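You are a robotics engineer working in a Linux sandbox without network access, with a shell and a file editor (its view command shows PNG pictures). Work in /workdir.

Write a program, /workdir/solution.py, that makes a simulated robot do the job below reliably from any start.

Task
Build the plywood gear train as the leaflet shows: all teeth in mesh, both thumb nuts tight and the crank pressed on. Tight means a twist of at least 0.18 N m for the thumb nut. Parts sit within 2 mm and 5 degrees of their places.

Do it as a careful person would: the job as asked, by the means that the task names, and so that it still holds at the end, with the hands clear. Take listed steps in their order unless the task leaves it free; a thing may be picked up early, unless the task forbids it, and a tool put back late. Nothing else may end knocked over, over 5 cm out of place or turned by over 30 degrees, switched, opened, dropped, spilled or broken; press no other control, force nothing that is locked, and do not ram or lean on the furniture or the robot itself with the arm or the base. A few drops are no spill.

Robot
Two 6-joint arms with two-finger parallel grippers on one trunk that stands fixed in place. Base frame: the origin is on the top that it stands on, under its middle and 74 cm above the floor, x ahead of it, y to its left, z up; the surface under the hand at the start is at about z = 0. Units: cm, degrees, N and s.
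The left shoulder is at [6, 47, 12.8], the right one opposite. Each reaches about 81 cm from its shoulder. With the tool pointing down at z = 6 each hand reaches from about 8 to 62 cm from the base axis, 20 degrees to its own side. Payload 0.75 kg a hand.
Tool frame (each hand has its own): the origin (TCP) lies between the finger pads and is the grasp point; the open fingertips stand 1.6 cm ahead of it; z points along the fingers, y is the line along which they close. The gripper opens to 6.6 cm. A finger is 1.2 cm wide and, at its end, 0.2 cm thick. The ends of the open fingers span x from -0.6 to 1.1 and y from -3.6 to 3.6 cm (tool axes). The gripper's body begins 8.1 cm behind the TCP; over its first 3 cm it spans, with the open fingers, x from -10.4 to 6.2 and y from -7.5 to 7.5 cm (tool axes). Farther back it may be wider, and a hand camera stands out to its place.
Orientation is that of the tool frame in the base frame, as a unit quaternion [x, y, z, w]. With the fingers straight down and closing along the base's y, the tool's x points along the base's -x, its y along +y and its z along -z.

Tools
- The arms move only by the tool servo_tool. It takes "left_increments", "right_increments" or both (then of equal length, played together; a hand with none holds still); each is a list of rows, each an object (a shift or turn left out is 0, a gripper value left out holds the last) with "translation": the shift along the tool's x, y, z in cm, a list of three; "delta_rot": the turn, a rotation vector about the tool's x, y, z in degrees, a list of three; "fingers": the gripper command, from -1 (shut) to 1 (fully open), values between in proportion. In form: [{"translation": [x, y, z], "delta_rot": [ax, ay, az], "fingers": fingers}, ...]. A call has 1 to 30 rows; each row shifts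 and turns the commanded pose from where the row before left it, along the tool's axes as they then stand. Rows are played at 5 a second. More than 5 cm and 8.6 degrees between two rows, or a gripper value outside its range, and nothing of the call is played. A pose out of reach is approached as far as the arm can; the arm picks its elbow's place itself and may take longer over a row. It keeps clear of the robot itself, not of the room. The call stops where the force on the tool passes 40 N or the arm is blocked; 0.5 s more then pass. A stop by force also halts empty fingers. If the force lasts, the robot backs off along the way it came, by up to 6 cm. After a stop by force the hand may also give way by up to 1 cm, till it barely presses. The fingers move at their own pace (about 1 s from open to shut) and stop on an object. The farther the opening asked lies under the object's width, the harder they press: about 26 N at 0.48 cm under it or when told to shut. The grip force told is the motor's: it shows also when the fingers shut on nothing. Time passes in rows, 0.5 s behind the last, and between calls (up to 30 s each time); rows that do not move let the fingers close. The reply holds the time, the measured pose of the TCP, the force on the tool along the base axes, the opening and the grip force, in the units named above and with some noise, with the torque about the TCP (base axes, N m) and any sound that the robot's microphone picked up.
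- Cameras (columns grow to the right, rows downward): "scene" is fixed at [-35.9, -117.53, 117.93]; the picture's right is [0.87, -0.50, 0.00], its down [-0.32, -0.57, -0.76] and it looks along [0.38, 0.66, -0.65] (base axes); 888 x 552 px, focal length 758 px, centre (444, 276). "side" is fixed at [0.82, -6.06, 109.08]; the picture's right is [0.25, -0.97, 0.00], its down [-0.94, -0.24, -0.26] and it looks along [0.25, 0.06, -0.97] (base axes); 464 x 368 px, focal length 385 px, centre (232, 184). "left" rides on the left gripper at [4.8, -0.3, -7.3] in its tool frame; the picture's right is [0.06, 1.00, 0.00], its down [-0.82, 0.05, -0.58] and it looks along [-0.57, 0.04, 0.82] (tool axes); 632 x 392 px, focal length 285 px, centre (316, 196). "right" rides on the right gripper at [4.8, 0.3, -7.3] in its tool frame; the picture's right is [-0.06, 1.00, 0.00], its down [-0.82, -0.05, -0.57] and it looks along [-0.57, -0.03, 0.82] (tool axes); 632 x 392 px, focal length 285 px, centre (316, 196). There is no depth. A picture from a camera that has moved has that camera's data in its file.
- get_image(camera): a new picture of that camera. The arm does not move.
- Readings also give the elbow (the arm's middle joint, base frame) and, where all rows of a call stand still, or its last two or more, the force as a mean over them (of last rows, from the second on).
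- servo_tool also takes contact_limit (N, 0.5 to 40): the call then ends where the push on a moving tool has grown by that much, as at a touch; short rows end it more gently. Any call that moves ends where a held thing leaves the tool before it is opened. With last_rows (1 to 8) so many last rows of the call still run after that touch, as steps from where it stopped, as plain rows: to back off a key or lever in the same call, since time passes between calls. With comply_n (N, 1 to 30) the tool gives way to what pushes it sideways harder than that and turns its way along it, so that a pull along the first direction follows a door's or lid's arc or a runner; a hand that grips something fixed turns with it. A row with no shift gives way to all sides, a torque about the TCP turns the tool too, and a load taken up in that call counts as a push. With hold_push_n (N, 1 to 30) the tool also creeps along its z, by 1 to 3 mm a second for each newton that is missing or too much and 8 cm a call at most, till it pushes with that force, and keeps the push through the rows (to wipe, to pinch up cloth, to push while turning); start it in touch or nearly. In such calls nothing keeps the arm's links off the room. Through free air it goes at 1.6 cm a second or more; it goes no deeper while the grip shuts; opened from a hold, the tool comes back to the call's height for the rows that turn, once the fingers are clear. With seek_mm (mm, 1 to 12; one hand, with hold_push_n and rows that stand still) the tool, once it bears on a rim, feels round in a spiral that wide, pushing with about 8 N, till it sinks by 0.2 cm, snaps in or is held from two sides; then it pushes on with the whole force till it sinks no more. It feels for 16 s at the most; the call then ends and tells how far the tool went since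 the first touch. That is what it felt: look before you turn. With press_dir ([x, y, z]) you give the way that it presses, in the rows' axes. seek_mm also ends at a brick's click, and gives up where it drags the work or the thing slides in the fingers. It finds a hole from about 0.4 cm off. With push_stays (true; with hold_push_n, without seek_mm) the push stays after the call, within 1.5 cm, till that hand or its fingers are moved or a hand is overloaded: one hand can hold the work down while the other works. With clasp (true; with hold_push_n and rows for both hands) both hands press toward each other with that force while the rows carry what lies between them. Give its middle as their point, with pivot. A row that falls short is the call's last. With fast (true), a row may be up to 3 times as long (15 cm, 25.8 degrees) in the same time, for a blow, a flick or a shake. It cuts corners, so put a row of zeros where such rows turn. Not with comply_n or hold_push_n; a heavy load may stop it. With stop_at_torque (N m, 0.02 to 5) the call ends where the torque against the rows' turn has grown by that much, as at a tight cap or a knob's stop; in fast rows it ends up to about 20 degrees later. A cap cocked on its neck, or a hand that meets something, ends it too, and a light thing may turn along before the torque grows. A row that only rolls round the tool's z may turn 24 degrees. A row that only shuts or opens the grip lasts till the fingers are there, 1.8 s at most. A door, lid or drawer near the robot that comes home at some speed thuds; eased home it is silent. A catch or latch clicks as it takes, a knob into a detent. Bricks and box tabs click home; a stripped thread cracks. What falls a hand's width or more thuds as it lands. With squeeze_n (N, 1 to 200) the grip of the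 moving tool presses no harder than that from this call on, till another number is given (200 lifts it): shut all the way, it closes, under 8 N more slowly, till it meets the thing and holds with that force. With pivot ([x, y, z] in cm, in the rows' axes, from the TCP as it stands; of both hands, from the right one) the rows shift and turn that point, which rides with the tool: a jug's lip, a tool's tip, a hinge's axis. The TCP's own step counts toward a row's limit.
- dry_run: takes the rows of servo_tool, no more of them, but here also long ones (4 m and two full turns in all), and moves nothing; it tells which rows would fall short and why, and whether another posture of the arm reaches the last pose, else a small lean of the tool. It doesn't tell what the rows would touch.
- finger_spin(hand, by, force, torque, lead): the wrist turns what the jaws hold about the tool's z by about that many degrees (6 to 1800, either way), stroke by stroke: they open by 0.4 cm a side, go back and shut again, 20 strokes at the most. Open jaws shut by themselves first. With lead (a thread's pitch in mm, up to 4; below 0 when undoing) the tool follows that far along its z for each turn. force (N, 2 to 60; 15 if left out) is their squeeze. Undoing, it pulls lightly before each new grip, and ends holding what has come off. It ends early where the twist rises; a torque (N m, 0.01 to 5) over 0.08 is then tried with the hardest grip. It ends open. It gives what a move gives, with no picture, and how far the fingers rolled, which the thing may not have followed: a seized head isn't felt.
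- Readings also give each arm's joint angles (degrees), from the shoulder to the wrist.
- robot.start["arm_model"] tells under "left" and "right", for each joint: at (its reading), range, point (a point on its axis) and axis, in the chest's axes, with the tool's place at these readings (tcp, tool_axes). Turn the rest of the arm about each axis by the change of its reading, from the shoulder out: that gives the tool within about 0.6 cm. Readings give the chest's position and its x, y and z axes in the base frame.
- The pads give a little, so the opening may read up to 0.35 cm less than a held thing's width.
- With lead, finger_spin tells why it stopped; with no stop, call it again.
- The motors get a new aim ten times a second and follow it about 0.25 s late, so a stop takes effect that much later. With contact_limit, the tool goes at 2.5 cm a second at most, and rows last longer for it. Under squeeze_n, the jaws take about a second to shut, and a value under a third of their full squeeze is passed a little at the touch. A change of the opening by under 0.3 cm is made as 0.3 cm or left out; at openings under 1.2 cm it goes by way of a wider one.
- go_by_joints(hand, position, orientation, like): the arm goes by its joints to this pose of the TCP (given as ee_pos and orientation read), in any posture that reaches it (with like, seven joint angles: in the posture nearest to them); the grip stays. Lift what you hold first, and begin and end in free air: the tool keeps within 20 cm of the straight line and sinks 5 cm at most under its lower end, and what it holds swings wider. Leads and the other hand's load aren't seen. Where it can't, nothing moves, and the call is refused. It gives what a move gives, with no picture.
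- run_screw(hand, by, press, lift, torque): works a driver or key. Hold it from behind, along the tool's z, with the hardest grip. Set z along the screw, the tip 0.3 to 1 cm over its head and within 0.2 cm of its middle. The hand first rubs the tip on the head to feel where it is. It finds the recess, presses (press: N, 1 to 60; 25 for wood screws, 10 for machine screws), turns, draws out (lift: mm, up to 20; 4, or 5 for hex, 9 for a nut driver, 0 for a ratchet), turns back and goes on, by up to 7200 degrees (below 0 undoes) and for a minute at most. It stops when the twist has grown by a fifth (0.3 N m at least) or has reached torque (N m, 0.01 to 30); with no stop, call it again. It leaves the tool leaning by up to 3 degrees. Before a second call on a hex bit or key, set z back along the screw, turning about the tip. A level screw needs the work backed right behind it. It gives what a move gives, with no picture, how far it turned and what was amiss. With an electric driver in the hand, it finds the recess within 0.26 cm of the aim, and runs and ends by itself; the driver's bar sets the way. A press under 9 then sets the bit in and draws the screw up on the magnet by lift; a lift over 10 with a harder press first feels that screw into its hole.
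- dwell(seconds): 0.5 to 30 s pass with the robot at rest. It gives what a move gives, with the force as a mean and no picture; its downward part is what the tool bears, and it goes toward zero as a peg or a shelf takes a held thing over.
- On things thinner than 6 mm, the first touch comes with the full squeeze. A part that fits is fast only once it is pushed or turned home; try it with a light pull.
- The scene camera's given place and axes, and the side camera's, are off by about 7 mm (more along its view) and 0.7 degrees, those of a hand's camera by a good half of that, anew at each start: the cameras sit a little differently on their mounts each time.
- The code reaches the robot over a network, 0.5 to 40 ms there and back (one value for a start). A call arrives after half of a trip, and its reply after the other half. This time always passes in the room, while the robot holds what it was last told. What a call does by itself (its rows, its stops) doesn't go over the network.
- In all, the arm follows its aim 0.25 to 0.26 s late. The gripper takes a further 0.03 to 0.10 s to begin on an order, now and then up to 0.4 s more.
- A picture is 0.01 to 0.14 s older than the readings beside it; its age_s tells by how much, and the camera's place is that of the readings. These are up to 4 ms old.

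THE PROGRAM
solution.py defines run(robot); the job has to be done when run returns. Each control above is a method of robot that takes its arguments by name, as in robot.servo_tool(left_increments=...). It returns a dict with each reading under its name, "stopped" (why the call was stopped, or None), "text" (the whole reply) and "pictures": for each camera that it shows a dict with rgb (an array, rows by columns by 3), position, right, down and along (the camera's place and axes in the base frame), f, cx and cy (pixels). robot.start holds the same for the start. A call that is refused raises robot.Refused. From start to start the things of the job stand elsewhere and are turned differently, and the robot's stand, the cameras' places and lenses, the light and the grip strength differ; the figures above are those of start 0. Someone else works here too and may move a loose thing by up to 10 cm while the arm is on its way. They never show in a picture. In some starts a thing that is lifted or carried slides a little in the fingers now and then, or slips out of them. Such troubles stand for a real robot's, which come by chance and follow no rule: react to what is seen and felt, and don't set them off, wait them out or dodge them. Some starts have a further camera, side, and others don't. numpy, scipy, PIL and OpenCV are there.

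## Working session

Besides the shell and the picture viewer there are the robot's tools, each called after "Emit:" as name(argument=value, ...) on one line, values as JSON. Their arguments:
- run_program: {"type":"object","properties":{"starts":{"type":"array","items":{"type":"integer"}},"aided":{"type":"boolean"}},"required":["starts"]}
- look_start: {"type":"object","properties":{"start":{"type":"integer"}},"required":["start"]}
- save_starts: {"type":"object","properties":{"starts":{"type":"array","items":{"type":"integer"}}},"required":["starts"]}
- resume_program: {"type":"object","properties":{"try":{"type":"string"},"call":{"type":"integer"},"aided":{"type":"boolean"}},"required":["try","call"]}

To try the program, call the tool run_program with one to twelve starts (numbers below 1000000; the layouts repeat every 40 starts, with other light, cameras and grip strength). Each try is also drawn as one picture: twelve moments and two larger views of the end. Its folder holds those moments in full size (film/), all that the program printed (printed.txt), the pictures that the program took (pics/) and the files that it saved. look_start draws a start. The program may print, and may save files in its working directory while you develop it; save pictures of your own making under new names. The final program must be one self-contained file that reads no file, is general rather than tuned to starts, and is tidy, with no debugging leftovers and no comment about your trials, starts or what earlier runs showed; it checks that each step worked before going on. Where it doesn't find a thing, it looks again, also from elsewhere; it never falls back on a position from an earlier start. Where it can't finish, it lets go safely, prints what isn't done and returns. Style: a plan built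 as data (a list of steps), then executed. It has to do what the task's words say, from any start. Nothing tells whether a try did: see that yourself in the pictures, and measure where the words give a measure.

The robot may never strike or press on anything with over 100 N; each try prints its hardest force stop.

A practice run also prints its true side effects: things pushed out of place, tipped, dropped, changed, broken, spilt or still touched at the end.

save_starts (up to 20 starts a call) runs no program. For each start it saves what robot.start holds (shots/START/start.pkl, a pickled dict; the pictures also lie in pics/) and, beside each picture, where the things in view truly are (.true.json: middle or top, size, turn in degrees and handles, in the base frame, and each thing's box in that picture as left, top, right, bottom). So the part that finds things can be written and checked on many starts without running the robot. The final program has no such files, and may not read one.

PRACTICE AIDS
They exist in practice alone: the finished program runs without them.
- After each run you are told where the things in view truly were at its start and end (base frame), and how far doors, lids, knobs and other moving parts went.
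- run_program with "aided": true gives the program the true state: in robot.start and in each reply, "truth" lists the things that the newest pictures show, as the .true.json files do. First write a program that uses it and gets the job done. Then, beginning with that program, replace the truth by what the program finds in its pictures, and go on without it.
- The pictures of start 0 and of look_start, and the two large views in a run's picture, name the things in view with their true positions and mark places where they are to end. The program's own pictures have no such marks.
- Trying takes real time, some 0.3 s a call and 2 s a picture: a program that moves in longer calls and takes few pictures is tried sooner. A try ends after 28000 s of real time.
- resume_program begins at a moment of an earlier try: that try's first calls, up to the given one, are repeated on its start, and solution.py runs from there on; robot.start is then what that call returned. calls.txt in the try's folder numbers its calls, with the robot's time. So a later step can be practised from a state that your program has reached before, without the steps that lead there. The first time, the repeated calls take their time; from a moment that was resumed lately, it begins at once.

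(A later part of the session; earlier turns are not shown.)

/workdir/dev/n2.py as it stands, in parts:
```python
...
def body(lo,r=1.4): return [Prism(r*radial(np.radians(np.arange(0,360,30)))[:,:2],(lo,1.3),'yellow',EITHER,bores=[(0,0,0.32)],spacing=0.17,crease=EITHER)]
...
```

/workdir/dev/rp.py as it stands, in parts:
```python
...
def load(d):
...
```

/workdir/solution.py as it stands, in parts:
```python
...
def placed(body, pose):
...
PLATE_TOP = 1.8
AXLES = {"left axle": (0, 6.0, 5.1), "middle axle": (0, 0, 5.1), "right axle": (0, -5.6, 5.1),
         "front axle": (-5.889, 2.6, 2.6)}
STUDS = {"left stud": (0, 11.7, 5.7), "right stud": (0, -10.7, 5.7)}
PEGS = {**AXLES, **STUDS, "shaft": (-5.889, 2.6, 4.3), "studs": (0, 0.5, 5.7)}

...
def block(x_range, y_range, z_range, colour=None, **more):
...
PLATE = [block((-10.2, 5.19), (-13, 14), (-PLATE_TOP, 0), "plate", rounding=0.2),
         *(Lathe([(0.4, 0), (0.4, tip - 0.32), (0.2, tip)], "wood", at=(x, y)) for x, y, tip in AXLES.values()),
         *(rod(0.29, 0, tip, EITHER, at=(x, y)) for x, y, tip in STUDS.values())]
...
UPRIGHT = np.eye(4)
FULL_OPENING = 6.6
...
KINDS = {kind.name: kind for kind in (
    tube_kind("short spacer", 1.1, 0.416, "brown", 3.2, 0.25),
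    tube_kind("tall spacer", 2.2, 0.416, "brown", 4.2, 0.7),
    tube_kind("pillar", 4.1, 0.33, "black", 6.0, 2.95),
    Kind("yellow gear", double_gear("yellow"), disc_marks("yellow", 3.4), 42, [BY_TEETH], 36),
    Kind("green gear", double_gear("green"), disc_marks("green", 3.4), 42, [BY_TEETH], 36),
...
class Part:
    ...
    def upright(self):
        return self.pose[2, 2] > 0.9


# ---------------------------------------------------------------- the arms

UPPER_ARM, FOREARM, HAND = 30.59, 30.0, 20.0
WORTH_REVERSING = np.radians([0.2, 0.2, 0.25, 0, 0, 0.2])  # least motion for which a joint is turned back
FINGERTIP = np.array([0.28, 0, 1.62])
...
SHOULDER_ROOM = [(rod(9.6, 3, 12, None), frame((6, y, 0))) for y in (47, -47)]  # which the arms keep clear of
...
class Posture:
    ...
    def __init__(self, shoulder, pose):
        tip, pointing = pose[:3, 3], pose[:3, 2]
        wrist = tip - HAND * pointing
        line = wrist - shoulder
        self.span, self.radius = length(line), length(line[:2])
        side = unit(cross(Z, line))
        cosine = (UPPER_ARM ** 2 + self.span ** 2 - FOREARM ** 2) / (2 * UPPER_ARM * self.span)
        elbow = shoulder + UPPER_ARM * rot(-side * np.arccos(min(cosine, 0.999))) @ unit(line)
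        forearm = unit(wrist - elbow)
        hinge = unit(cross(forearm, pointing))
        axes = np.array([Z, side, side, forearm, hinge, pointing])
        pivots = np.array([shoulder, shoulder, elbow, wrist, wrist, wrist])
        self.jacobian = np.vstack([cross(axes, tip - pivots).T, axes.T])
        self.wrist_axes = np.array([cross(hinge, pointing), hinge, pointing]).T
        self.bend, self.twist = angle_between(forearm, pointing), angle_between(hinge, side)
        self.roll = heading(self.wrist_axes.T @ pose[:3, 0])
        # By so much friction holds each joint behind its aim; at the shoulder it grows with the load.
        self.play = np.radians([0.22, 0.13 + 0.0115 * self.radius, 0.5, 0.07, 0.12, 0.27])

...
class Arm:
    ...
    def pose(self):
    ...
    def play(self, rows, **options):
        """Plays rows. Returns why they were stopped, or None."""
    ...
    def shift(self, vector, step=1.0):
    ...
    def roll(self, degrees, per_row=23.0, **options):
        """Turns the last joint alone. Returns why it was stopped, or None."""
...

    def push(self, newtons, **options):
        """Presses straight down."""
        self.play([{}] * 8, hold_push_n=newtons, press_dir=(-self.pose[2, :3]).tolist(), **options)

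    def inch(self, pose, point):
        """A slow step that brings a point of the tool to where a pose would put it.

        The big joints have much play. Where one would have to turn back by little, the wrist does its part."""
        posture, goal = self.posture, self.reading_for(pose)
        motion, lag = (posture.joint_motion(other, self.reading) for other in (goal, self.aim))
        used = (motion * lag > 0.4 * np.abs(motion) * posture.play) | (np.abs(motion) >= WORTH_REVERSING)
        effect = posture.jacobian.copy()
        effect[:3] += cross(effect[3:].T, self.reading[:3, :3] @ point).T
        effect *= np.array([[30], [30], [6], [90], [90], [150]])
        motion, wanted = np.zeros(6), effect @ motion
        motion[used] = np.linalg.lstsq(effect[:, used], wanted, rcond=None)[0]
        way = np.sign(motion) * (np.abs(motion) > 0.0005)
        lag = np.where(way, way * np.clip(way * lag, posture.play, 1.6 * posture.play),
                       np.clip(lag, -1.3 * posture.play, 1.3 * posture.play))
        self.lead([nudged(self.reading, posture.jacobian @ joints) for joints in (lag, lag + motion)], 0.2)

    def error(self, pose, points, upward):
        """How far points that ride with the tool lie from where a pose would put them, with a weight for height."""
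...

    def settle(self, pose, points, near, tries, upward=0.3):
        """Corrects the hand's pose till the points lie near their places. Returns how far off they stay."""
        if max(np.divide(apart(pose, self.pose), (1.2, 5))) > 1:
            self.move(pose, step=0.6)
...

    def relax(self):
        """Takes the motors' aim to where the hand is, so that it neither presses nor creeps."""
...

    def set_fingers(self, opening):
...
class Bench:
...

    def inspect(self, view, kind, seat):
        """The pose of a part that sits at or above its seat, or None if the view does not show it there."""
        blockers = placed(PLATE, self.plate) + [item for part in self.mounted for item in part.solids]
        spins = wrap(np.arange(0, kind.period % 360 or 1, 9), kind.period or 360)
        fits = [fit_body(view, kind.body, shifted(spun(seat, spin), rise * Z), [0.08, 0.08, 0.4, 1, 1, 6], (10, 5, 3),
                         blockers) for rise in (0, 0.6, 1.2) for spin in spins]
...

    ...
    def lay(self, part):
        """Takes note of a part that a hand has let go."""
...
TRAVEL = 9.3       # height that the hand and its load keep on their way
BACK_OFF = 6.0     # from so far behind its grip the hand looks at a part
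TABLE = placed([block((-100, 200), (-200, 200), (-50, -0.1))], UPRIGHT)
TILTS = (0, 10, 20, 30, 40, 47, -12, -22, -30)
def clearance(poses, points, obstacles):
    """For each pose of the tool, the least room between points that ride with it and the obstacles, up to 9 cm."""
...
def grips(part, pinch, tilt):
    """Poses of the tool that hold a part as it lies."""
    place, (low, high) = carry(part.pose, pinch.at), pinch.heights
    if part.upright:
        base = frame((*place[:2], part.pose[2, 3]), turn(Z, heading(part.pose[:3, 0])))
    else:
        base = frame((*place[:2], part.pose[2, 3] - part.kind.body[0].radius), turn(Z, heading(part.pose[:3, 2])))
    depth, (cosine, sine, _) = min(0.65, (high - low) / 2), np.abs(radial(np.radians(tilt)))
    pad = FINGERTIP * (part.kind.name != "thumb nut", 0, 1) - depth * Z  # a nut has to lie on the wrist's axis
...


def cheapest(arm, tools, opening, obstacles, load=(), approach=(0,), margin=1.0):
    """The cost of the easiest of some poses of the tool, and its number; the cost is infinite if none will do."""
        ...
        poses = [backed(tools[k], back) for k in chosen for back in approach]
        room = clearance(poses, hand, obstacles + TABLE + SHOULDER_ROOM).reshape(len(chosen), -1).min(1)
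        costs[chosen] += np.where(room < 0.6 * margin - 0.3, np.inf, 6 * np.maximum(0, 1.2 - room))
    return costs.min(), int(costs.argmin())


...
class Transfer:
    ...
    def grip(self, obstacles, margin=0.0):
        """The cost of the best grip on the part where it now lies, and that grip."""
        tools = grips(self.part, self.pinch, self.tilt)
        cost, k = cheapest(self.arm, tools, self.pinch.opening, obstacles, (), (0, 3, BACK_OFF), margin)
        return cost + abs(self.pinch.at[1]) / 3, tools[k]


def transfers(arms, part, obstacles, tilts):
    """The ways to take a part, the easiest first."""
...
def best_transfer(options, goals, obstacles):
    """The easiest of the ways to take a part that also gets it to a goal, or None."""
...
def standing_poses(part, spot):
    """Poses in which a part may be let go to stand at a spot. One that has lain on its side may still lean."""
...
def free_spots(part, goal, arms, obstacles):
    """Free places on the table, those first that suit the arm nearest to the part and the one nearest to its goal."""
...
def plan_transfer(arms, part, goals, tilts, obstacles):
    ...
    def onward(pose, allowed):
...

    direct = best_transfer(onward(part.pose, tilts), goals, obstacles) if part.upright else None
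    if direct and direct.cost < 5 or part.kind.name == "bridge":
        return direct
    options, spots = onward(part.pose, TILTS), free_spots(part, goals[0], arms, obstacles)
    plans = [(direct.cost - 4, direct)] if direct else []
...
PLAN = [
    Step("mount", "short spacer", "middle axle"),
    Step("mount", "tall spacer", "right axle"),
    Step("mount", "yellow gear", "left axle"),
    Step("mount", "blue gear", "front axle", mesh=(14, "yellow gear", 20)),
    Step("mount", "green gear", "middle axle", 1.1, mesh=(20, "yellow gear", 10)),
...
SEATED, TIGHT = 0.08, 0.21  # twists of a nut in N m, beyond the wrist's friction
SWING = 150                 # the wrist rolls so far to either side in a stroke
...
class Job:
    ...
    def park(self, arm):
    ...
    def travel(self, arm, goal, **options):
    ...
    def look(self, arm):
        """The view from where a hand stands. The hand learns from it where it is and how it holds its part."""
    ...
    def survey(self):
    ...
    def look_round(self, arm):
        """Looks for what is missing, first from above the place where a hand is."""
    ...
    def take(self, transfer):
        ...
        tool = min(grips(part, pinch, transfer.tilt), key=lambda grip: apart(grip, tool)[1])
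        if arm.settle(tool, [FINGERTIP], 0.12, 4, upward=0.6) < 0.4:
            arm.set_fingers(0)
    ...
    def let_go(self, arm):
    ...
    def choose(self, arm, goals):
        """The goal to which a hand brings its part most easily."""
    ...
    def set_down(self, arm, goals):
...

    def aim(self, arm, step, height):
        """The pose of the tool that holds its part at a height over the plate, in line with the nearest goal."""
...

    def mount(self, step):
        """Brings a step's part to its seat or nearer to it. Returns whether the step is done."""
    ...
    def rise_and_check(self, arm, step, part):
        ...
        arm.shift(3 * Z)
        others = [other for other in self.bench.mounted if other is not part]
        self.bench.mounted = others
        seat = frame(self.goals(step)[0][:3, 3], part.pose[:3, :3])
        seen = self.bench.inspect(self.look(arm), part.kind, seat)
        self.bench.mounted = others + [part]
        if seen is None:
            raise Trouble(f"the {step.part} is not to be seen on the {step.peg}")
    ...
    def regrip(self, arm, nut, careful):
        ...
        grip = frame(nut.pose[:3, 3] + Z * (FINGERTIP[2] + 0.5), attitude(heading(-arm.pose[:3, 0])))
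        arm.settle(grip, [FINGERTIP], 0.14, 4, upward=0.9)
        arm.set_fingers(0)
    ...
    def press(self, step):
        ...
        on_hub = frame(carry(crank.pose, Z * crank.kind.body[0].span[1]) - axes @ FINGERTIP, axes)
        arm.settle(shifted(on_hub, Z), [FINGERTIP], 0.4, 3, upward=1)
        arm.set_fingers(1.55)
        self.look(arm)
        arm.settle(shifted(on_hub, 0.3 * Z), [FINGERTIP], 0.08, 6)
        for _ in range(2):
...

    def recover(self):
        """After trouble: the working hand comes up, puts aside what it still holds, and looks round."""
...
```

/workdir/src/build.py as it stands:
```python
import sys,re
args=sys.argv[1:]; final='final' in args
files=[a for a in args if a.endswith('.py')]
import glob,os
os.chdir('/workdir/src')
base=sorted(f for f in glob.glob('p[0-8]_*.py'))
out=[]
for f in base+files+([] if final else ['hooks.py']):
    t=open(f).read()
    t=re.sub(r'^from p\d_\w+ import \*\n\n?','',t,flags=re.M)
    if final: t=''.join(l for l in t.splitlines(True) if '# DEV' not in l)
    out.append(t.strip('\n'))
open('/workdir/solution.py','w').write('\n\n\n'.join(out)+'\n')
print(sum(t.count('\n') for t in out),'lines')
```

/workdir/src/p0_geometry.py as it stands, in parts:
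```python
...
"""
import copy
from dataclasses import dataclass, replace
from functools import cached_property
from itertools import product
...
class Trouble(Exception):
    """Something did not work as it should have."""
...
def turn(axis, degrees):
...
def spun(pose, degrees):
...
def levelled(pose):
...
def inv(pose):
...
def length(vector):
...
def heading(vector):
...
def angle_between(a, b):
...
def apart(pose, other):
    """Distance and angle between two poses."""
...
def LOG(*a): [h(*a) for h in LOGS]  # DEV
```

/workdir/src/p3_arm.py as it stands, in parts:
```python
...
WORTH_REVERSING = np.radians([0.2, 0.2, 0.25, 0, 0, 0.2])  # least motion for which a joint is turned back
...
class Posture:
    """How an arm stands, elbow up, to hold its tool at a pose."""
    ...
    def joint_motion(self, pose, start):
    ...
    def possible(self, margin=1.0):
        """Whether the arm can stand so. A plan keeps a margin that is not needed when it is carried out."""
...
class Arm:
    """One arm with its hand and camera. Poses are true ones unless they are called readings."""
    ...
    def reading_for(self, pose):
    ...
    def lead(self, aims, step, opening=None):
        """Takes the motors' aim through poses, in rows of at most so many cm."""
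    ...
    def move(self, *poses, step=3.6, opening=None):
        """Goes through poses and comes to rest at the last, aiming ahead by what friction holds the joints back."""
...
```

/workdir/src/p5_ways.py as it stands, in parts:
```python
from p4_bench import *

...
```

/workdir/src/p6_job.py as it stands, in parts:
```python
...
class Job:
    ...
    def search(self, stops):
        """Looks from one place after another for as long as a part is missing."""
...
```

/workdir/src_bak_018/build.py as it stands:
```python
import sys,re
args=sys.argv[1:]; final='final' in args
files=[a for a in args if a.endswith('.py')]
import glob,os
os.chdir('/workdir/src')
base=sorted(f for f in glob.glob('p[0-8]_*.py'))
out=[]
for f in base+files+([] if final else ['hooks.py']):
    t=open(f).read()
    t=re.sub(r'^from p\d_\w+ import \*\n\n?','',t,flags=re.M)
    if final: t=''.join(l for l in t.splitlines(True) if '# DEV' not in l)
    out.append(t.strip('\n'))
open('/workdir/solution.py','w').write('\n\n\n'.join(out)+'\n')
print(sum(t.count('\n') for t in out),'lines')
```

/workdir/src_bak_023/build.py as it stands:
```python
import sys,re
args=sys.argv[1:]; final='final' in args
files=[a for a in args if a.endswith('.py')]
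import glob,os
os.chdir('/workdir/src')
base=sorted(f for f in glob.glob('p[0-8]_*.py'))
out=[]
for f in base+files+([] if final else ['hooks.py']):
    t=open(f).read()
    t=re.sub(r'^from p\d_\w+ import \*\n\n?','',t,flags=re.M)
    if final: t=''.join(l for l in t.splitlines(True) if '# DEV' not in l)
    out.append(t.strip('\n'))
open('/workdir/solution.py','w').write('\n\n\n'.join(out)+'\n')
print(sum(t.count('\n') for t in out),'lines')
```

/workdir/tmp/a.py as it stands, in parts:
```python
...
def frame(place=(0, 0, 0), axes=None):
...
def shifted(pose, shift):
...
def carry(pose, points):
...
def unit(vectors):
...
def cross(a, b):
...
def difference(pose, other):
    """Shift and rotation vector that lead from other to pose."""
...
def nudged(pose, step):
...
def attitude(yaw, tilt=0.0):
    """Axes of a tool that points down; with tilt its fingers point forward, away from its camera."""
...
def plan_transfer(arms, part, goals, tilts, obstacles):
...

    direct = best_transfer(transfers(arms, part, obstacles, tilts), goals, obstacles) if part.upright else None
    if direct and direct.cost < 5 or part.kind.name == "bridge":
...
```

```bash
cd /workdir; cat > src/x_ab.py <<'EOF'
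def inch2(self, pose, point, sync, worth, gain, slow):
    posture, goal = self.posture, self.reading_for(pose)
    if sync: posture.play = np.radians([0.26, 0.14 + 0.012 * posture.radius, 0.42, 0.08, 0.08, 0.22])
    motion, lag = (posture.joint_motion(other, self.reading) for other in (goal, self.aim))
    used = (motion * lag > 0.4 * np.abs(motion) * posture.play) | (np.abs(motion) >= WORTH_REVERSING * worth)
    effect = posture.jacobian.copy()
    effect[:3] += cross(effect[3:].T, self.reading[:3, :3] @ point).T
    effect *= np.array([[30], [30], [6], [90], [90], [150]])
    motion, wanted = np.zeros(6), effect @ motion
    motion[used] = gain * np.linalg.lstsq(effect[:, used], wanted, rcond=None)[0]
    way = np.sign(motion) * (np.abs(motion) > 0.0005)
    lag0 = lag
    top = posture.play + np.radians(0.6)
    lag = np.where(way, way * np.clip(way * lag, posture.play, top), np.clip(lag, -top, top))
    end, before = lag + motion, self.reading
    self.rec = (lag0, lag, motion, self.reading)
    aims = [nudged(self.reading, posture.jacobian @ joints) for joints in (lag, end)]
    self.lead(aims + aims[-1:] * 3 * (slow == 2), 0.2 if slow else 3)
    if sync:
        moved, lag = posture.joint_motion(self.reading, before), posture.joint_motion(self.aim, self.reading)
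        self.aim = nudged(self.reading, posture.jacobian @ np.where(np.abs(moved) > 0.0015, np.sign(moved) * posture.play, lag))
def run(robot):
    arms=[Arm(robot,s) for s in('left','right')]; rng=np.random.default_rng(int(abs(robot.start['left_ee_pos'][0])*100))
    arms[1].move(frame((28,-47,22),attitude(0))); a=arms[0]; P=np.array([.28,0,2.]); out=[]
    for k in range(6):
        while 1:
            T=frame((rng.uniform(22,36),rng.uniform(-6,22),14),attitude(rng.uniform(-100,10),rng.choice([0,0,10,20])))
            if Posture(a.shoulder,shifted(T,3*Z)).possible(): break
        N=[np.r_[rng.normal(0,.1,2),0,np.radians(rng.normal(0,.3,3))] for _ in range(2)]
        for v in ((0,1,1,1),(1,1,1,1),(1,0,1,1),(0,1,.7,1),(0,1,1,0),(0,1,1,2)):
            a.move(shifted(T,2.2*Z)); a.move(shifted(T,.6*Z),step=.6)
            goals=[nudged(shifted(T,.25*Z),N[0])]*3+[nudged(shifted(T,.25*Z),N[1])]*2+[nudged(shifted(T,-.35*Z),N[1])]
            for j,G in enumerate(goals):
                e0=carry(a.pose,P)-carry(G,P); J=a.posture
                inch2(a,G,P,*v)
                out.append((k,v,j,e0,carry(a.pose,P)-carry(G,P),np.degrees(difference(a.pose,G)[3:]),*a.rec[:3],J.joint_motion(a.reading,a.rec[3]),J.radius,unit((T[:3,3]-a.shoulder)*(1,1,0))))
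    _pickle.dump(out,open('ab.pkl','wb'))
EOF
python src/build.py x_ab.py
```

```text
1838 lines
```

Emit:
run_program(starts=[3,4,5])

```text
start 3: the program ran to its end; ended at 416 s after 289 calls; force stops 0; side effects: none; picture: runs/026_start3/film.png
truly, at the start (base frame, cm): short spacer middle [51.5, 18.3, 0.6], turned 33.0 degrees; tall spacer middle [12.1, 33.5, 1.1], turned 9.0 degrees; black pillar middle [46.1, -26.0, 2.1], turned -99.0 degrees; black pillar middle [39.6, -18.5, 2.1], turned -87.0 degrees; blue gear middle [18.3, 12.6, 2.2], turned -30.0 degrees; yellow gear middle [35.7, 20.6, 0.9], turned 138.0 degrees; green gear middle [21.1, 26.2, 0.9], turned -10.0 degrees; red gear middle [10.0, -27.6, 0.9], turned -17.0 degrees; gear bridge middle [47.0, -8.2, 1.7], turned -106.0 degrees; thumb nut middle [30.4, -18.6, 0.7], turned 77.0 degrees; thumb nut middle [12.9, -10.3, 0.7], turned -158.0 degrees; orange crank middle [22.8, -10.7, 1.0], turned 82.0 degrees; bridge rest middle [47.0, -8.2, 0.7], turned -106.0 degrees; leaflet middle [65.6, 5.8, 13.3], turned -90.0 degrees
truly, at the end (base frame, cm): short spacer middle [51.5, 18.3, 0.6], turned 33.0 degrees; tall spacer middle [12.1, 33.5, 1.1], turned 9.0 degrees; black pillar middle [46.1, -26.0, 2.1], turned -99.0 degrees; black pillar middle [39.6, -18.5, 2.1], turned -87.0 degrees; blue gear middle [18.3, 12.6, 2.2], turned -30.0 degrees; yellow gear middle [35.7, 20.6, 0.9], turned 138.0 degrees; green gear middle [21.1, 26.2, 0.9], turned -10.0 degrees; red gear middle [10.0, -27.6, 0.9], turned -17.0 degrees; gear bridge middle [47.0, -8.2, 1.7], turned -106.0 degrees; thumb nut middle [30.4, -18.6, 0.7], turned 77.0 degrees; thumb nut middle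 [12.9, -10.3, 0.7], turned -158.0 degrees; orange crank middle [22.8, -10.7, 1.0], turned 82.0 degrees; bridge rest middle [47.0, -8.2, 0.7], turned -106.0 degrees; leaflet middle [65.6, 5.8, 13.3], turned -90.0 degrees
0 troubles

start 4: the program ran to its end; ended at 433 s after 289 calls; force stops 0; side effects: none; picture: runs/026_start4/film.png
truly, at the start (base frame, cm): short spacer middle [14.7, 2.7, 0.6], turned 139.0 degrees; tall spacer middle [11.4, 18.1, 1.1], turned 50.0 degrees; black pillar middle [26.3, -8.9, 2.1], turned 82.0 degrees; black pillar middle [4.1, -27.5, 2.1], turned 56.0 degrees; blue gear middle [47.6, 28.6, 2.2], turned 51.0 degrees; yellow gear middle [38.4, 44.1, 0.9], turned 145.0 degrees; green gear middle [4.6, 26.7, 0.9], turned -104.0 degrees; red gear middle [44.1, -14.7, 0.9], turned 127.0 degrees; gear bridge middle [41.6, 5.5, 1.7], turned -94.0 degrees; thumb nut middle [22.9, -16.7, 0.7], turned -26.0 degrees; thumb nut middle [28.7, -35.3, 0.7], turned -142.0 degrees; orange crank middle [13.4, -3.5, 1.0], turned 158.0 degrees; bridge rest middle [41.6, 5.5, 0.7], turned -94.0 degrees; leaflet middle [65.0, 3.4, 13.3], turned -87.0 degrees
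truly, at the end (base frame, cm): short spacer middle [14.7, 2.7, 0.6], turned 139.0 degrees; tall spacer middle [11.4, 18.1, 1.1], turned 50.0 degrees; black pillar middle [26.3, -8.9, 2.1], turned 82.0 degrees; black pillar middle [4.1, -27.5, 2.1], turned 56.0 degrees; blue gear middle [47.6, 28.6, 2.2], turned 51.0 degrees; yellow gear middle [38.4, 44.1, 0.9], turned 145.0 degrees; green gear middle [4.6, 26.7, 0.9], turned -104.0 degrees; red gear middle [44.1, -14.7, 0.9], turned 127.0 degrees; gear bridge middle [41.6, 5.5, 1.7], turned -94.0 degrees; thumb nut middle [22.9, -16.7, 0.7], turned -26.0 degrees; thumb nut middle [28.7, -35.3, 0.7], turned -142.0 degrees; orange crank middle [13.4, -3.5, 1.0], turned 158.0 degrees; bridge rest middle [41.6, 5.5, 0.7], turned -94.0 degrees; leaflet middle [65.0, 3.4, 13.3], turned -87.0 degrees
0 troubles

start 5: the program ran to its end; ended at 421 s after 289 calls; force stops 0; side effects: none; picture: runs/026_start5/film.png
truly, at the start (base frame, cm): short spacer middle [46.6, 13.5, 0.6], turned -169.0 degrees; tall spacer middle [12.8, 30.4, 1.1], turned 173.0 degrees; black pillar middle [17.7, -30.1, 2.1], turned -162.0 degrees; black pillar middle [17.4, -19.5, 2.1], turned -112.0 degrees; blue gear middle [42.8, 24.4, 2.2], turned -4.0 degrees; yellow gear middle [14.3, 15.8, 0.9], turned -160.0 degrees; green gear middle [24.3, 28.8, 0.9], turned -116.0 degrees; red gear middle [11.8, -3.1, 0.9], turned 175.0 degrees; gear bridge middle [42.1, -12.0, 1.7], turned -112.0 degrees; thumb nut middle [36.0, -33.3, 0.7], turned 169.0 degrees; thumb nut middle [46.1, -27.6, 0.7], turned 173.0 degrees; orange crank middle [27.5, -26.4, 1.0], turned 153.0 degrees; bridge rest middle [42.1,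 -12.0, 0.7], turned -112.0 degrees; leaflet middle [62.2, -8.0, 13.3], turned -86.0 degrees
truly, at the end (base frame, cm): short spacer middle [46.6, 13.5, 0.6], turned -169.0 degrees; tall spacer middle [12.8, 30.4, 1.1], turned 173.0 degrees; black pillar middle [17.7, -30.1, 2.1], turned -162.0 degrees; black pillar middle [17.4, -19.5, 2.1], turned -112.0 degrees; blue gear middle [42.8, 24.4, 2.2], turned -4.0 degrees; yellow gear middle [14.3, 15.8, 0.9], turned -160.0 degrees; green gear middle [24.3, 28.8, 0.9], turned -116.0 degrees; red gear middle [11.8, -3.1, 0.9], turned 175.0 degrees; gear bridge middle [42.1, -12.0, 1.7], turned -112.0 degrees; thumb nut middle [36.0, -33.3, 0.7], turned 169.0 degrees; thumb nut middle [46.1, -27.6, 0.7], turned 173.0 degrees; orange crank middle [27.5, -26.4, 1.0], turned 153.0 degrees; bridge rest middle [42.1, -12.0, 0.7], turned -112.0 degrees; leaflet middle [62.2, -8.0, 13.3], turned -86.0 degrees
0 troubles
```

```bash
cd /workdir; cat > dev/ab2.py <<'EOF'
import pickle,glob,sys,numpy as np
np.set_printoptions(precision=3,suppress=True,linewidth=200)
D=[r for f in sorted(glob.glob(f'runs/{sys.argv[1]}*/ab.pkl')) for r in pickle.load(open(f,'rb'))]
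for v in dict.fromkeys(r[1] for r in D):
    A=[r for r in D if r[1]==v]
    m=[np.mean([np.hypot(*r[4][:2]) for r in A if r[2]==j]) for j in range(6)]
    rad=np.array([r[4]@r[11] for r in A]); tan=np.array([r[4]@np.cross([0,0,1],r[11]) for r in A])
    print(v,np.array(m),'all %.3f'%np.mean(m),'rad %.3f±%.3f tan %.3f±%.3f'%(rad.mean(),rad.std(),tan.mean(),tan.std()),'z sd %.2f'%np.std([r[4][2] for r in A]),'ang',np.mean([np.abs(r[5]) for r in A],0))
EOF
python dev/ab2.py 026
```

```text
(0, 1, 1, 1) [0.154 0.147 0.133 0.162 0.111 0.115] all 0.137 rad -0.000±0.123 tan 0.005±0.100 z sd 0.18 ang [0.264 0.188 0.215]
(1, 1, 1, 1) [0.1   0.103 0.099 0.116 0.076 0.118] all 0.102 rad 0.003±0.086 tan 0.002±0.081 z sd 0.15 ang [0.186 0.184 0.169]
(1, 0, 1, 1) [0.109 0.12  0.097 0.119 0.097 0.124] all 0.111 rad -0.003±0.100 tan -0.005±0.081 z sd 0.20 ang [0.194 0.175 0.152]
(0, 1, 0.7, 1) [0.129 0.113 0.106 0.156 0.094 0.137] all 0.123 rad -0.025±0.104 tan 0.004±0.097 z sd 0.17 ang [0.239 0.217 0.178]
(0, 1, 1, 0) [0.089 0.093 0.105 0.153 0.101 0.102] all 0.107 rad -0.015±0.107 tan 0.005±0.078 z sd 0.19 ang [0.214 0.213 0.165]
(0, 1, 1, 2) [0.103 0.096 0.096 0.163 0.129 0.13 ] all 0.119 rad -0.017±0.103 tan 0.003±0.092 z sd 0.18 ang [0.242 0.188 0.175]
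```

```bash
cd /workdir; python - <<'EOF'
import re
def sub(f, a, b, n=1):
    t=open(f).read(); assert t.count(a)>=1, (f,a); 
    if n==1: assert t.count(a)==1, (f,a,t.count(a))
    open(f,'w').write(t.replace(a,b))
K,A,B,W,J=[f'src/{x}.py' for x in ('p2_kit','p3_arm','p4_bench','p5_ways','p6_job')]
# kit
sub(K,'''STUDS = {"left stud": (0, 11.7, 5.7), "right stud": (0, -10.7, 5.7)}
PEGS = {**AXLES, **STUDS, "shaft": (-5.889, 2.6, 4.3), "studs": (0, 0.5, 5.7)}''','''STUDS = {"left stud": (0, 11.7, 5.73), "right stud": (0, -10.7, 5.73)}
PEGS = {**AXLES, **STUDS, "shaft": (-5.889, 2.6, 4.3), "studs": (0, 0.5, 5.85)}''')
sub(K,'''        return self.pose[2, 2] > 0.9
''','''        return self.pose[2, 2] > 0.9

    @property
    def floor(self):
        """The height of what it lies on."""
        return self.pose[2, 3] - (0 if self.upright else self.kind.body[0].radius)
''')
# arm
sub(A,'np.radians([0.22, 0.13 + 0.0115 * self.radius, 0.5, 0.07, 0.12, 0.27])','np.radians([0.26, 0.14 + 0.012 * self.radius, 0.42, 0.08, 0.08, 0.22])')
sub(A,'"""A slow step that brings','"""A small step that brings')
sub(A,'motion[used] = np.linalg.lstsq(effect[:, used], wanted, rcond=None)[0]','motion[used] = 0.9 * np.linalg.lstsq(effect[:, used], wanted, rcond=None)[0]')
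sub(A,'''        way = np.sign(motion) * (np.abs(motion) > 0.0005)
        lag = np.where(way, way * np.clip(way * lag, posture.play, 1.6 * posture.play),
                       np.clip(lag, -1.3 * posture.play, 1.3 * posture.play))
        self.lead([nudged(self.reading, posture.jacobian @ joints) for joints in (lag, lag + motion)], 0.2)
''','''        way, most = np.sign(motion) * (np.abs(motion) > 0.0005), posture.play + np.radians(0.5)
        lag = np.clip(np.where(way, way * np.maximum(way * lag, posture.play), lag), -most, most)
        self.lead([nudged(self.reading, posture.jacobian @ joints) for joints in (lag, lag + motion)], 1.5)
''')
t=open(A).read(); i=t.index('    def settle('); j=t.index('    def relax(')
t=t[:i]+'''    def settle(self, pose, points, near, upward=0.3):
        """Corrects the free hand's pose till the points lie near their places, asking less with each try.

        Returns how far off they stay."""
        if max(np.divide(apart(pose, self.pose), (1.2, 5))) > 1:
            self.move(pose, step=0.6)
        for allowed in near * np.linspace(1, 2.5, 7):
            LOG('  settle', round(self.error(pose, points, upward), 3), difference(self.pose, pose) * [1, 1, 1, 57, 57, 57])  # DEV
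            if self.error(pose, points, upward) < allowed:
                break
            before, posture = self.reading, self.posture
            self.inch(pose, np.mean(points, axis=0))
            # A joint that has just moved trails its aim by its play.
            motion, lag = posture.joint_motion(self.reading, before), posture.joint_motion(self.aim, self.reading)
            lag = np.where(np.abs(motion) > 0.0015, np.sign(motion) * posture.play, lag)
            self.aim = nudged(self.reading, posture.jacobian @ lag)
        return self.error(pose, points, upward)

'''+t[j:]
open(A,'w').write(t)
# bench
sub(B,'''    def inspect(self, view, kind, seat):
        """The pose of a part that sits at or above its seat, or None if the view does not show it there."""
        blockers = placed(PLATE, self.plate) + [item for part in self.mounted for item in part.solids]
''','''    def inspect(self, view, kind, seat):
        """The pose of a part that sits at or above its seat, or None if the view does not show it there."""
        others = [part for part in self.mounted if part.kind is not kind or apart(part.pose, seat)[0] > 3]
        blockers = placed(PLATE, self.plate) + [item for part in others for item in part.solids]
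''')
# ways
sub(W,'TABLE = placed([block((-100, 200), (-200, 200), (-50, -0.1))], UPRIGHT)','TABLE = [block((-100, 200), (-200, 200), (-50, -0.1))]')
sub(W,'''    if part.upright:
        base = frame((*place[:2], part.pose[2, 3]), turn(Z, heading(part.pose[:3, 0])))
    else:
        base = frame((*place[:2], part.pose[2, 3] - part.kind.body[0].radius), turn(Z, heading(part.pose[:3, 2])))
''','''    base = frame((*place[:2], part.floor), turn(Z, heading(part.pose[:3, 0 if part.upright else 2])))
''')
sub(W,'load=(), approach=(0,), margin=1.0):','load=(), approach=(0,), margin=1.0, floor=0.0):')
sub(W,'''        room = clearance(poses, hand, obstacles + TABLE + SHOULDER_ROOM).reshape(len(chosen), -1).min(1)
''','''        room = clearance(poses, hand, obstacles + placed(TABLE, frame(floor * Z)) + SHOULDER_ROOM)
        room = room.reshape(len(chosen), -1).min(1)
''')
sub(W,'''        tools = grips(self.part, self.pinch, self.tilt)
        cost, k = cheapest(self.arm, tools, self.pinch.opening, obstacles, (), (0, 3, BACK_OFF), margin)
''','''        tools, floor = grips(self.part, self.pinch, self.tilt), min(self.part.floor, 0)
        cost, k = cheapest(self.arm, tools, self.pinch.opening, obstacles, (), (0, 3, BACK_OFF), margin, floor)
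''')
sub(W,'best_transfer(onward(part.pose, tilts), goals, obstacles) if part.upright','best_transfer(transfers(arms, part, obstacles, tilts), goals, obstacles) if part.upright')
sub(W,'options, spots = onward(part.pose, TILTS), free_spots','options, spots = transfers(arms, part, obstacles, TILTS), free_spots')
# job
sub(J,'arm.settle(tool, [FINGERTIP], 0.12, 4, upward=0.6) < 0.4','arm.settle(tool, [FINGERTIP], 0.12, upward=0.6) < 0.4')
sub(J,'arm.settle(grip, [FINGERTIP], 0.14, 4, upward=0.9)','arm.settle(grip, [FINGERTIP], 0.13, upward=0.9)')
sub(J,'[FINGERTIP], 0.4, 3, upward=1)','[FINGERTIP], 0.3, upward=1)')
sub(J,'[FINGERTIP], 0.08, 6)','[FINGERTIP], 0.07)')
t=open(J).read(); i=t.index('    def aim(self'); j=t.index('    def mount(self')
t=t[:i]+'''    def aim(self, arm, step, height, slack=0.0):
        """The pose of the tool that holds its part at a height over the plate, in line with the nearest goal.

        Within slack of that line the part stays where it is."""
        held = arm.pose @ arm.hold
        goal = min(self.goals(step), key=lambda goal: apart(goal, held)[1])
        if not arm.held.kind.period:
            goal = spun(goal, heading(inv(goal)[:3, :3] @ held[:3, 0]))
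        aside = (held - goal)[:3, 3] * (1, 1, 0)
        return shifted(goal, unit(aside) * min(length(aside), slack) + Z * (height - step.seat)) @ inv(arm.hold)

    def height(self, arm):
        """Of the held part's underside over the plate."""
        return (arm.pose @ arm.hold)[2, 3] - PLATE_TOP

    def sink(self, arm, step, height):
        """Inches the held part down past a height, as long as it follows. Returns whether it gets there."""
        for k in range(4):
            before = self.height(arm)
            slack = 0.12 * (before < PEGS[step.peg][2] - 0.3)
            arm.inch(self.aim(arm, step, max(height - 0.35, before - 0.75), slack), arm.hold[:3, 3])
            LOG('  sink', round(self.height(arm) - height, 2), (arm.pose @ arm.hold)[:2, 3] - self.goals(step)[0][:2, 3], arm.force)  # DEV
            if self.height(arm) < height or k and self.height(arm) > before - 0.12:
                break
        return self.height(arm) < height

    def seen_level(self, arm):
        """Whether the held part is seen to be level, as it is when a peg is in its bore."""
        self.look(arm)
        LOG('  level', round(angle_between((arm.pose @ arm.hold)[:3, 2], Z), 1), round(self.height(arm), 2))  # DEV
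        return angle_between((arm.pose @ arm.hold)[:3, 2], Z) < 5

    def thread(self, arm, step, feel):
        """Tries to get the held part onto the tip of its peg, with feel also by feeling round. Returns whether it is on."""
        tip = PEGS[step.peg][2]
        entered = tip - (0.3 if step.threaded else 0.5)
        arm.move(self.aim(arm, step, tip + 0.7), step=0.6)
        self.look(arm)
        arm.settle(self.aim(arm, step, tip + 0.35), carry(arm.hold, arm.held.kind.points), 0.08)
        if not self.sink(arm, step, entered) and feel and self.seen_level(arm):
            arm.push(6, **{"seek_mm": 3} if step.peg != "studs" else {})
            LOG('  seek', round(self.height(arm) - tip, 2), (arm.pose @ arm.hold)[:2, 3] - self.goals(step)[0][:2, 3])  # DEV
        return self.seen_level(arm) and self.height(arm) < entered + 0.1

    def lower(self, arm, step):
        """Lowers the held part along its peg. Returns whether it gets to its seat."""
        arm.move(self.aim(arm, step, step.seat + (1.0 if step.mesh else 0.4)), step=0.6)
        if step.mesh:
            self.look(arm)
            arm.settle(self.aim(arm, step, step.seat + 0.95, 0.12), carry(arm.hold, arm.held.kind.points), 0.1, 0.15)
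        if self.sink(arm, step, step.seat + 0.2):
            return True
        if self.seen_level(arm) and self.height(arm) > step.seat + 0.2:
            arm.push(5, rocking=3 if step.mesh else 0)
            LOG('  pushed', round(self.height(arm) - step.seat, 2))  # DEV
        return self.seen_level(arm) and self.height(arm) < step.seat + 0.25

    def place(self, arm, step):
        """Brings the held part to its seat, a nut onto its thread. Returns whether it is then seen to sit there."""
        tip = PEGS[step.peg][2]
        for attempt in range(7):
            goal = self.choose(arm, self.goals(step))
            self.travel(arm, shifted(goal, Z * (tip + 2.2 - step.seat)) @ inv(arm.hold))
            self.look(arm)
            arm.heard = ""
            if self.thread(arm, step, attempt > 0) and (step.threaded or self.lower(arm, step)):
                break
            LOG('RETRY', step)  # DEV
            arm.shift(Z * (tip + 1.5 - self.height(arm)), step=0.6)
        else:
            raise Trouble(f"the {step.part} does not go onto the {step.peg}")
        if step.threaded:
            arm.roll(SWING - arm.posture.roll, 12, stop_at_torque=SEATED)
        self.let_go(arm)
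        arm.shift(Z * max(tip + 1 - step.seat, 3), step=1.5)
        return self.accept(arm, step)

    def accept(self, arm, step):
        """Takes note of the part that was left on a step's peg. Returns whether it is seen to sit right."""
        bench, seat = self.bench, self.goals(step)[0]
        seen = bench.inspect(self.look(arm), KINDS[step.part], seat)
        if seen is None:
            raise Trouble(f"the {step.part} is not to be seen on the {step.peg}")
        askew = step.spin is not None and apart(levelled(seen), seat)[1] > 3.5
        if askew or seen[2, 3] - seat[2, 3] > (0.85 if step.threaded else 0.25):
            bench.lay(Part(KINDS[step.part], seen))
            return False
        bench.mounted.append(Part(KINDS[step.part], frame((seen if step.threaded else seat)[:3, 3], levelled(seen)[:3, :3])))
        return True

'''+t[j:]
i=t.index('        others = [other for other in self.bench.mounted if other is not part]'); j=t.index('        if seen is None:',i)
t=t[:i]+'''        seat = frame(self.goals(step)[0][:3, 3], part.pose[:3, :3])
        seen = self.bench.inspect(self.look(arm), part.kind, seat)
'''+t[j:]
i=t.index('    def recover(self')
t=t[:i]+'''    def free_hand(self):
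        """The working hand comes up and puts aside what it still holds. Returns its arm."""
        arm = self.out[-1]
        arm.play([{}] * 3)
        if arm.opening < 0.8:
            arm.held = None
        if not arm.held:
            arm.set_fingers(min(arm.opening + 1, FULL_OPENING))
        arm.shift(Z * max(0.0, TRAVEL + 3 - arm.pose[2, 3]))
        if arm.held:
            part, obstacles = Part(arm.held.kind, arm.pose @ arm.hold), self.bench.obstacles()
            spots = free_spots(part, part.pose, [arm], obstacles)
            self.set_down(arm, [pose for spot in spots[:6] for pose in standing_poses(part, spot)])
        return arm

    def recover(self, step):
        """Sees how things stand after trouble. Returns whether the step's part has ended on its seat after all."""
        arm = self.free_hand()
        if step.action == "mount" and length((arm.pose - self.goals(step)[0])[:2, 3]) < 5:
            with suppress(Trouble):
                return self.accept(arm, step)
        self.look_round(arm)
        return False

    def perform(self, step):
        troubles, upset = 0, False
        for _ in range(16):
            try:
                if self.recover(step) if upset else getattr(self, step.action)(step):
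                    return
                upset = False
            except Trouble as trouble:
                LOG('TROUBLE', trouble)  # DEV
                troubles, upset = troubles + 1, True
                if troubles > 5:
                    raise
        raise Trouble(f"the {step.part} does not stay in its place")

    def withdraw(self):
        """Frees and parks the hands."""
        with suppress(Trouble):
            self.free_hand()
        for arm in list(self.out):
            if arm.held:
                self.let_go(arm)
            with suppress(Trouble):
                self.park(arm)


def run(robot):
    job, to_do = Job(robot), list(PLAN)
    try:
        job.survey()
        while to_do:
            job.perform(to_do[0])
            to_do.pop(0)
    except (Trouble, robot.Refused) as trouble:
        print(f"Stopped, because {trouble}. Not done:", "; ".join(map(str, to_do)))
    job.withdraw()
'''
open(J,'w').write(t)
sub(A,'''    def push(self, newtons, **options):
        """Presses straight down."""
        self.play([{}] * 8, hold_push_n=newtons, press_dir=(-self.pose[2, :3]).tolist(), **options)
''','''    def push(self, newtons, rocking=0, **options):
        """Presses straight down, rocking about the vertical by so many degrees a row."""
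        down = -self.pose[2, :3]
        rows = [{"delta_rot": (rocking * way * down).tolist()} for way in (0, 1, 1, -1, -1, -1, -1, 1, 1, 0)]
        self.play(rows, hold_push_n=newtons, press_dir=down.tolist(), **options)
''')
sub('src/p0_geometry.py','import copy\n','import copy\nfrom contextlib import suppress\n')
EOF
python src/build.py; python -c "import ast;ast.parse(open('/workdir/solution.py').read())"; cat dev/g.py
```

```text
1831 lines
"""g.py RUN [from to] [regex] : capped view of dbg.txt"""
import sys,re,glob
a=sys.argv[1:]; lo,hi=(int(a[1]),int(a[2])) if len(a)>2 and a[1].isdigit() else (0,9999)
pat=a[-1] if len(a)>1 and not a[-1].isdigit() else '.'
for d in sorted(glob.glob(f'/workdir/runs/{a[0]}*' if '_' not in a[0] else f'/workdir/runs/{a[0]}')):
    out=[]
    for l in open(d+'/dbg.txt'):
        m=re.match(r'\[(\d+) ',l)
        if m and lo<=int(m[1])<=hi and re.search(pat,l) and not re.search("'taken'|'stops so far|STATE" if pat!='STATE' else "xxxx",l):
            l=re.sub(r'^\[(\d+) \d+s\] +',r'\1 ',l.rstrip()); l=re.sub(r' \(the readings.*|; the commanded.*|servo_tool stopped in ','',l); l=re.sub(r' +',' ',l).replace('[ ','[').replace(' ]',']')
            out.append(re.sub(r'(?<![\d])0\.','.',l)[:130])
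    print('==',d.split('/')[-1]); print('\n'.join(out[:60]))
```

```bash
cd /workdir; for s in 8 12 13 14 16 7; do python - $s <<'EOF'
import re,sys
L=open(f'runs/023_start{sys.argv[1]}/dbg.txt').read().split('\n'); on=False; out=[]
for l in L:
    if 'STATE' in l:
        if out: print(sys.argv[1],' '.join(out)); out=[]
        on='place' in l and 'nut' in l
    if on:
        m=re.search(r'(sink|seek) (\S+)',l)
        if m: out.append(m[1]+m[2])
        m=re.search(r'inspect \d+ (\S+) \[ *(\S+) +(\S+) +(\S+)',l)
        if m: out.append('insp '+m[1]+' z'+m[4])
EOF
done
```

```text
8 sink0.45 sink0.45 sink-0.07 insp 0.94 z0.6
8 sink-0.05 insp 0.98 z0.53
12 sink-0.07 insp 0.93 z0.62
12 sink-0.04 insp 0.97 z0.48
13 sink-0.09 insp 0.94 z0.55
13 sink0.42 sink0.41 sink0.38 sink-0.01 insp 0.96 z0.47
14 sink-0.08 insp 0.95 z0.67
14 sink-0.14 insp 0.96 z0.48
16 sink-0.09 insp 0.96 z0.59
16 sink0.11 sink-0.09 insp 0.97 z0.54
7 sink-0.07 insp 0.92 z0.57
7 sink0.12 sink0.02 sink0.02 insp 0.96 z0.5
```

```bash
cd /workdir; python - <<'EOF'
def sub(f, a, b):
    t=open(f).read(); assert t.count(a)>=1, (f,a); open(f,'w').write(t.replace(a,b))
K,J='src/p2_kit.py','src/p6_job.py'
sub(K,'5.73','5.75'); sub(K,'(0, 0.5, 5.85)','(0, 0.5, 5.9)')
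sub(J,'''        if not self.sink(arm, step, entered) and feel and self.seen_level(arm):
            arm.push(6, **{"seek_mm": 3} if step.peg != "studs" else {})
''','''        if not self.sink(arm, step, entered) and feel and self.seen_level(arm) and self.height(arm) > entered + 0.1:
            arm.push(6, seek_mm=3)
''')
sub(J,'''            if self.thread(arm, step, attempt > 0) and (step.threaded or self.lower(arm, step)):
''','''            if self.thread(arm, step, attempt and step.peg != "studs") and (step.threaded or self.lower(arm, step)):
''')
EOF
python src/build.py; cp -r src src_bak_027
```

```text
1831 lines
```

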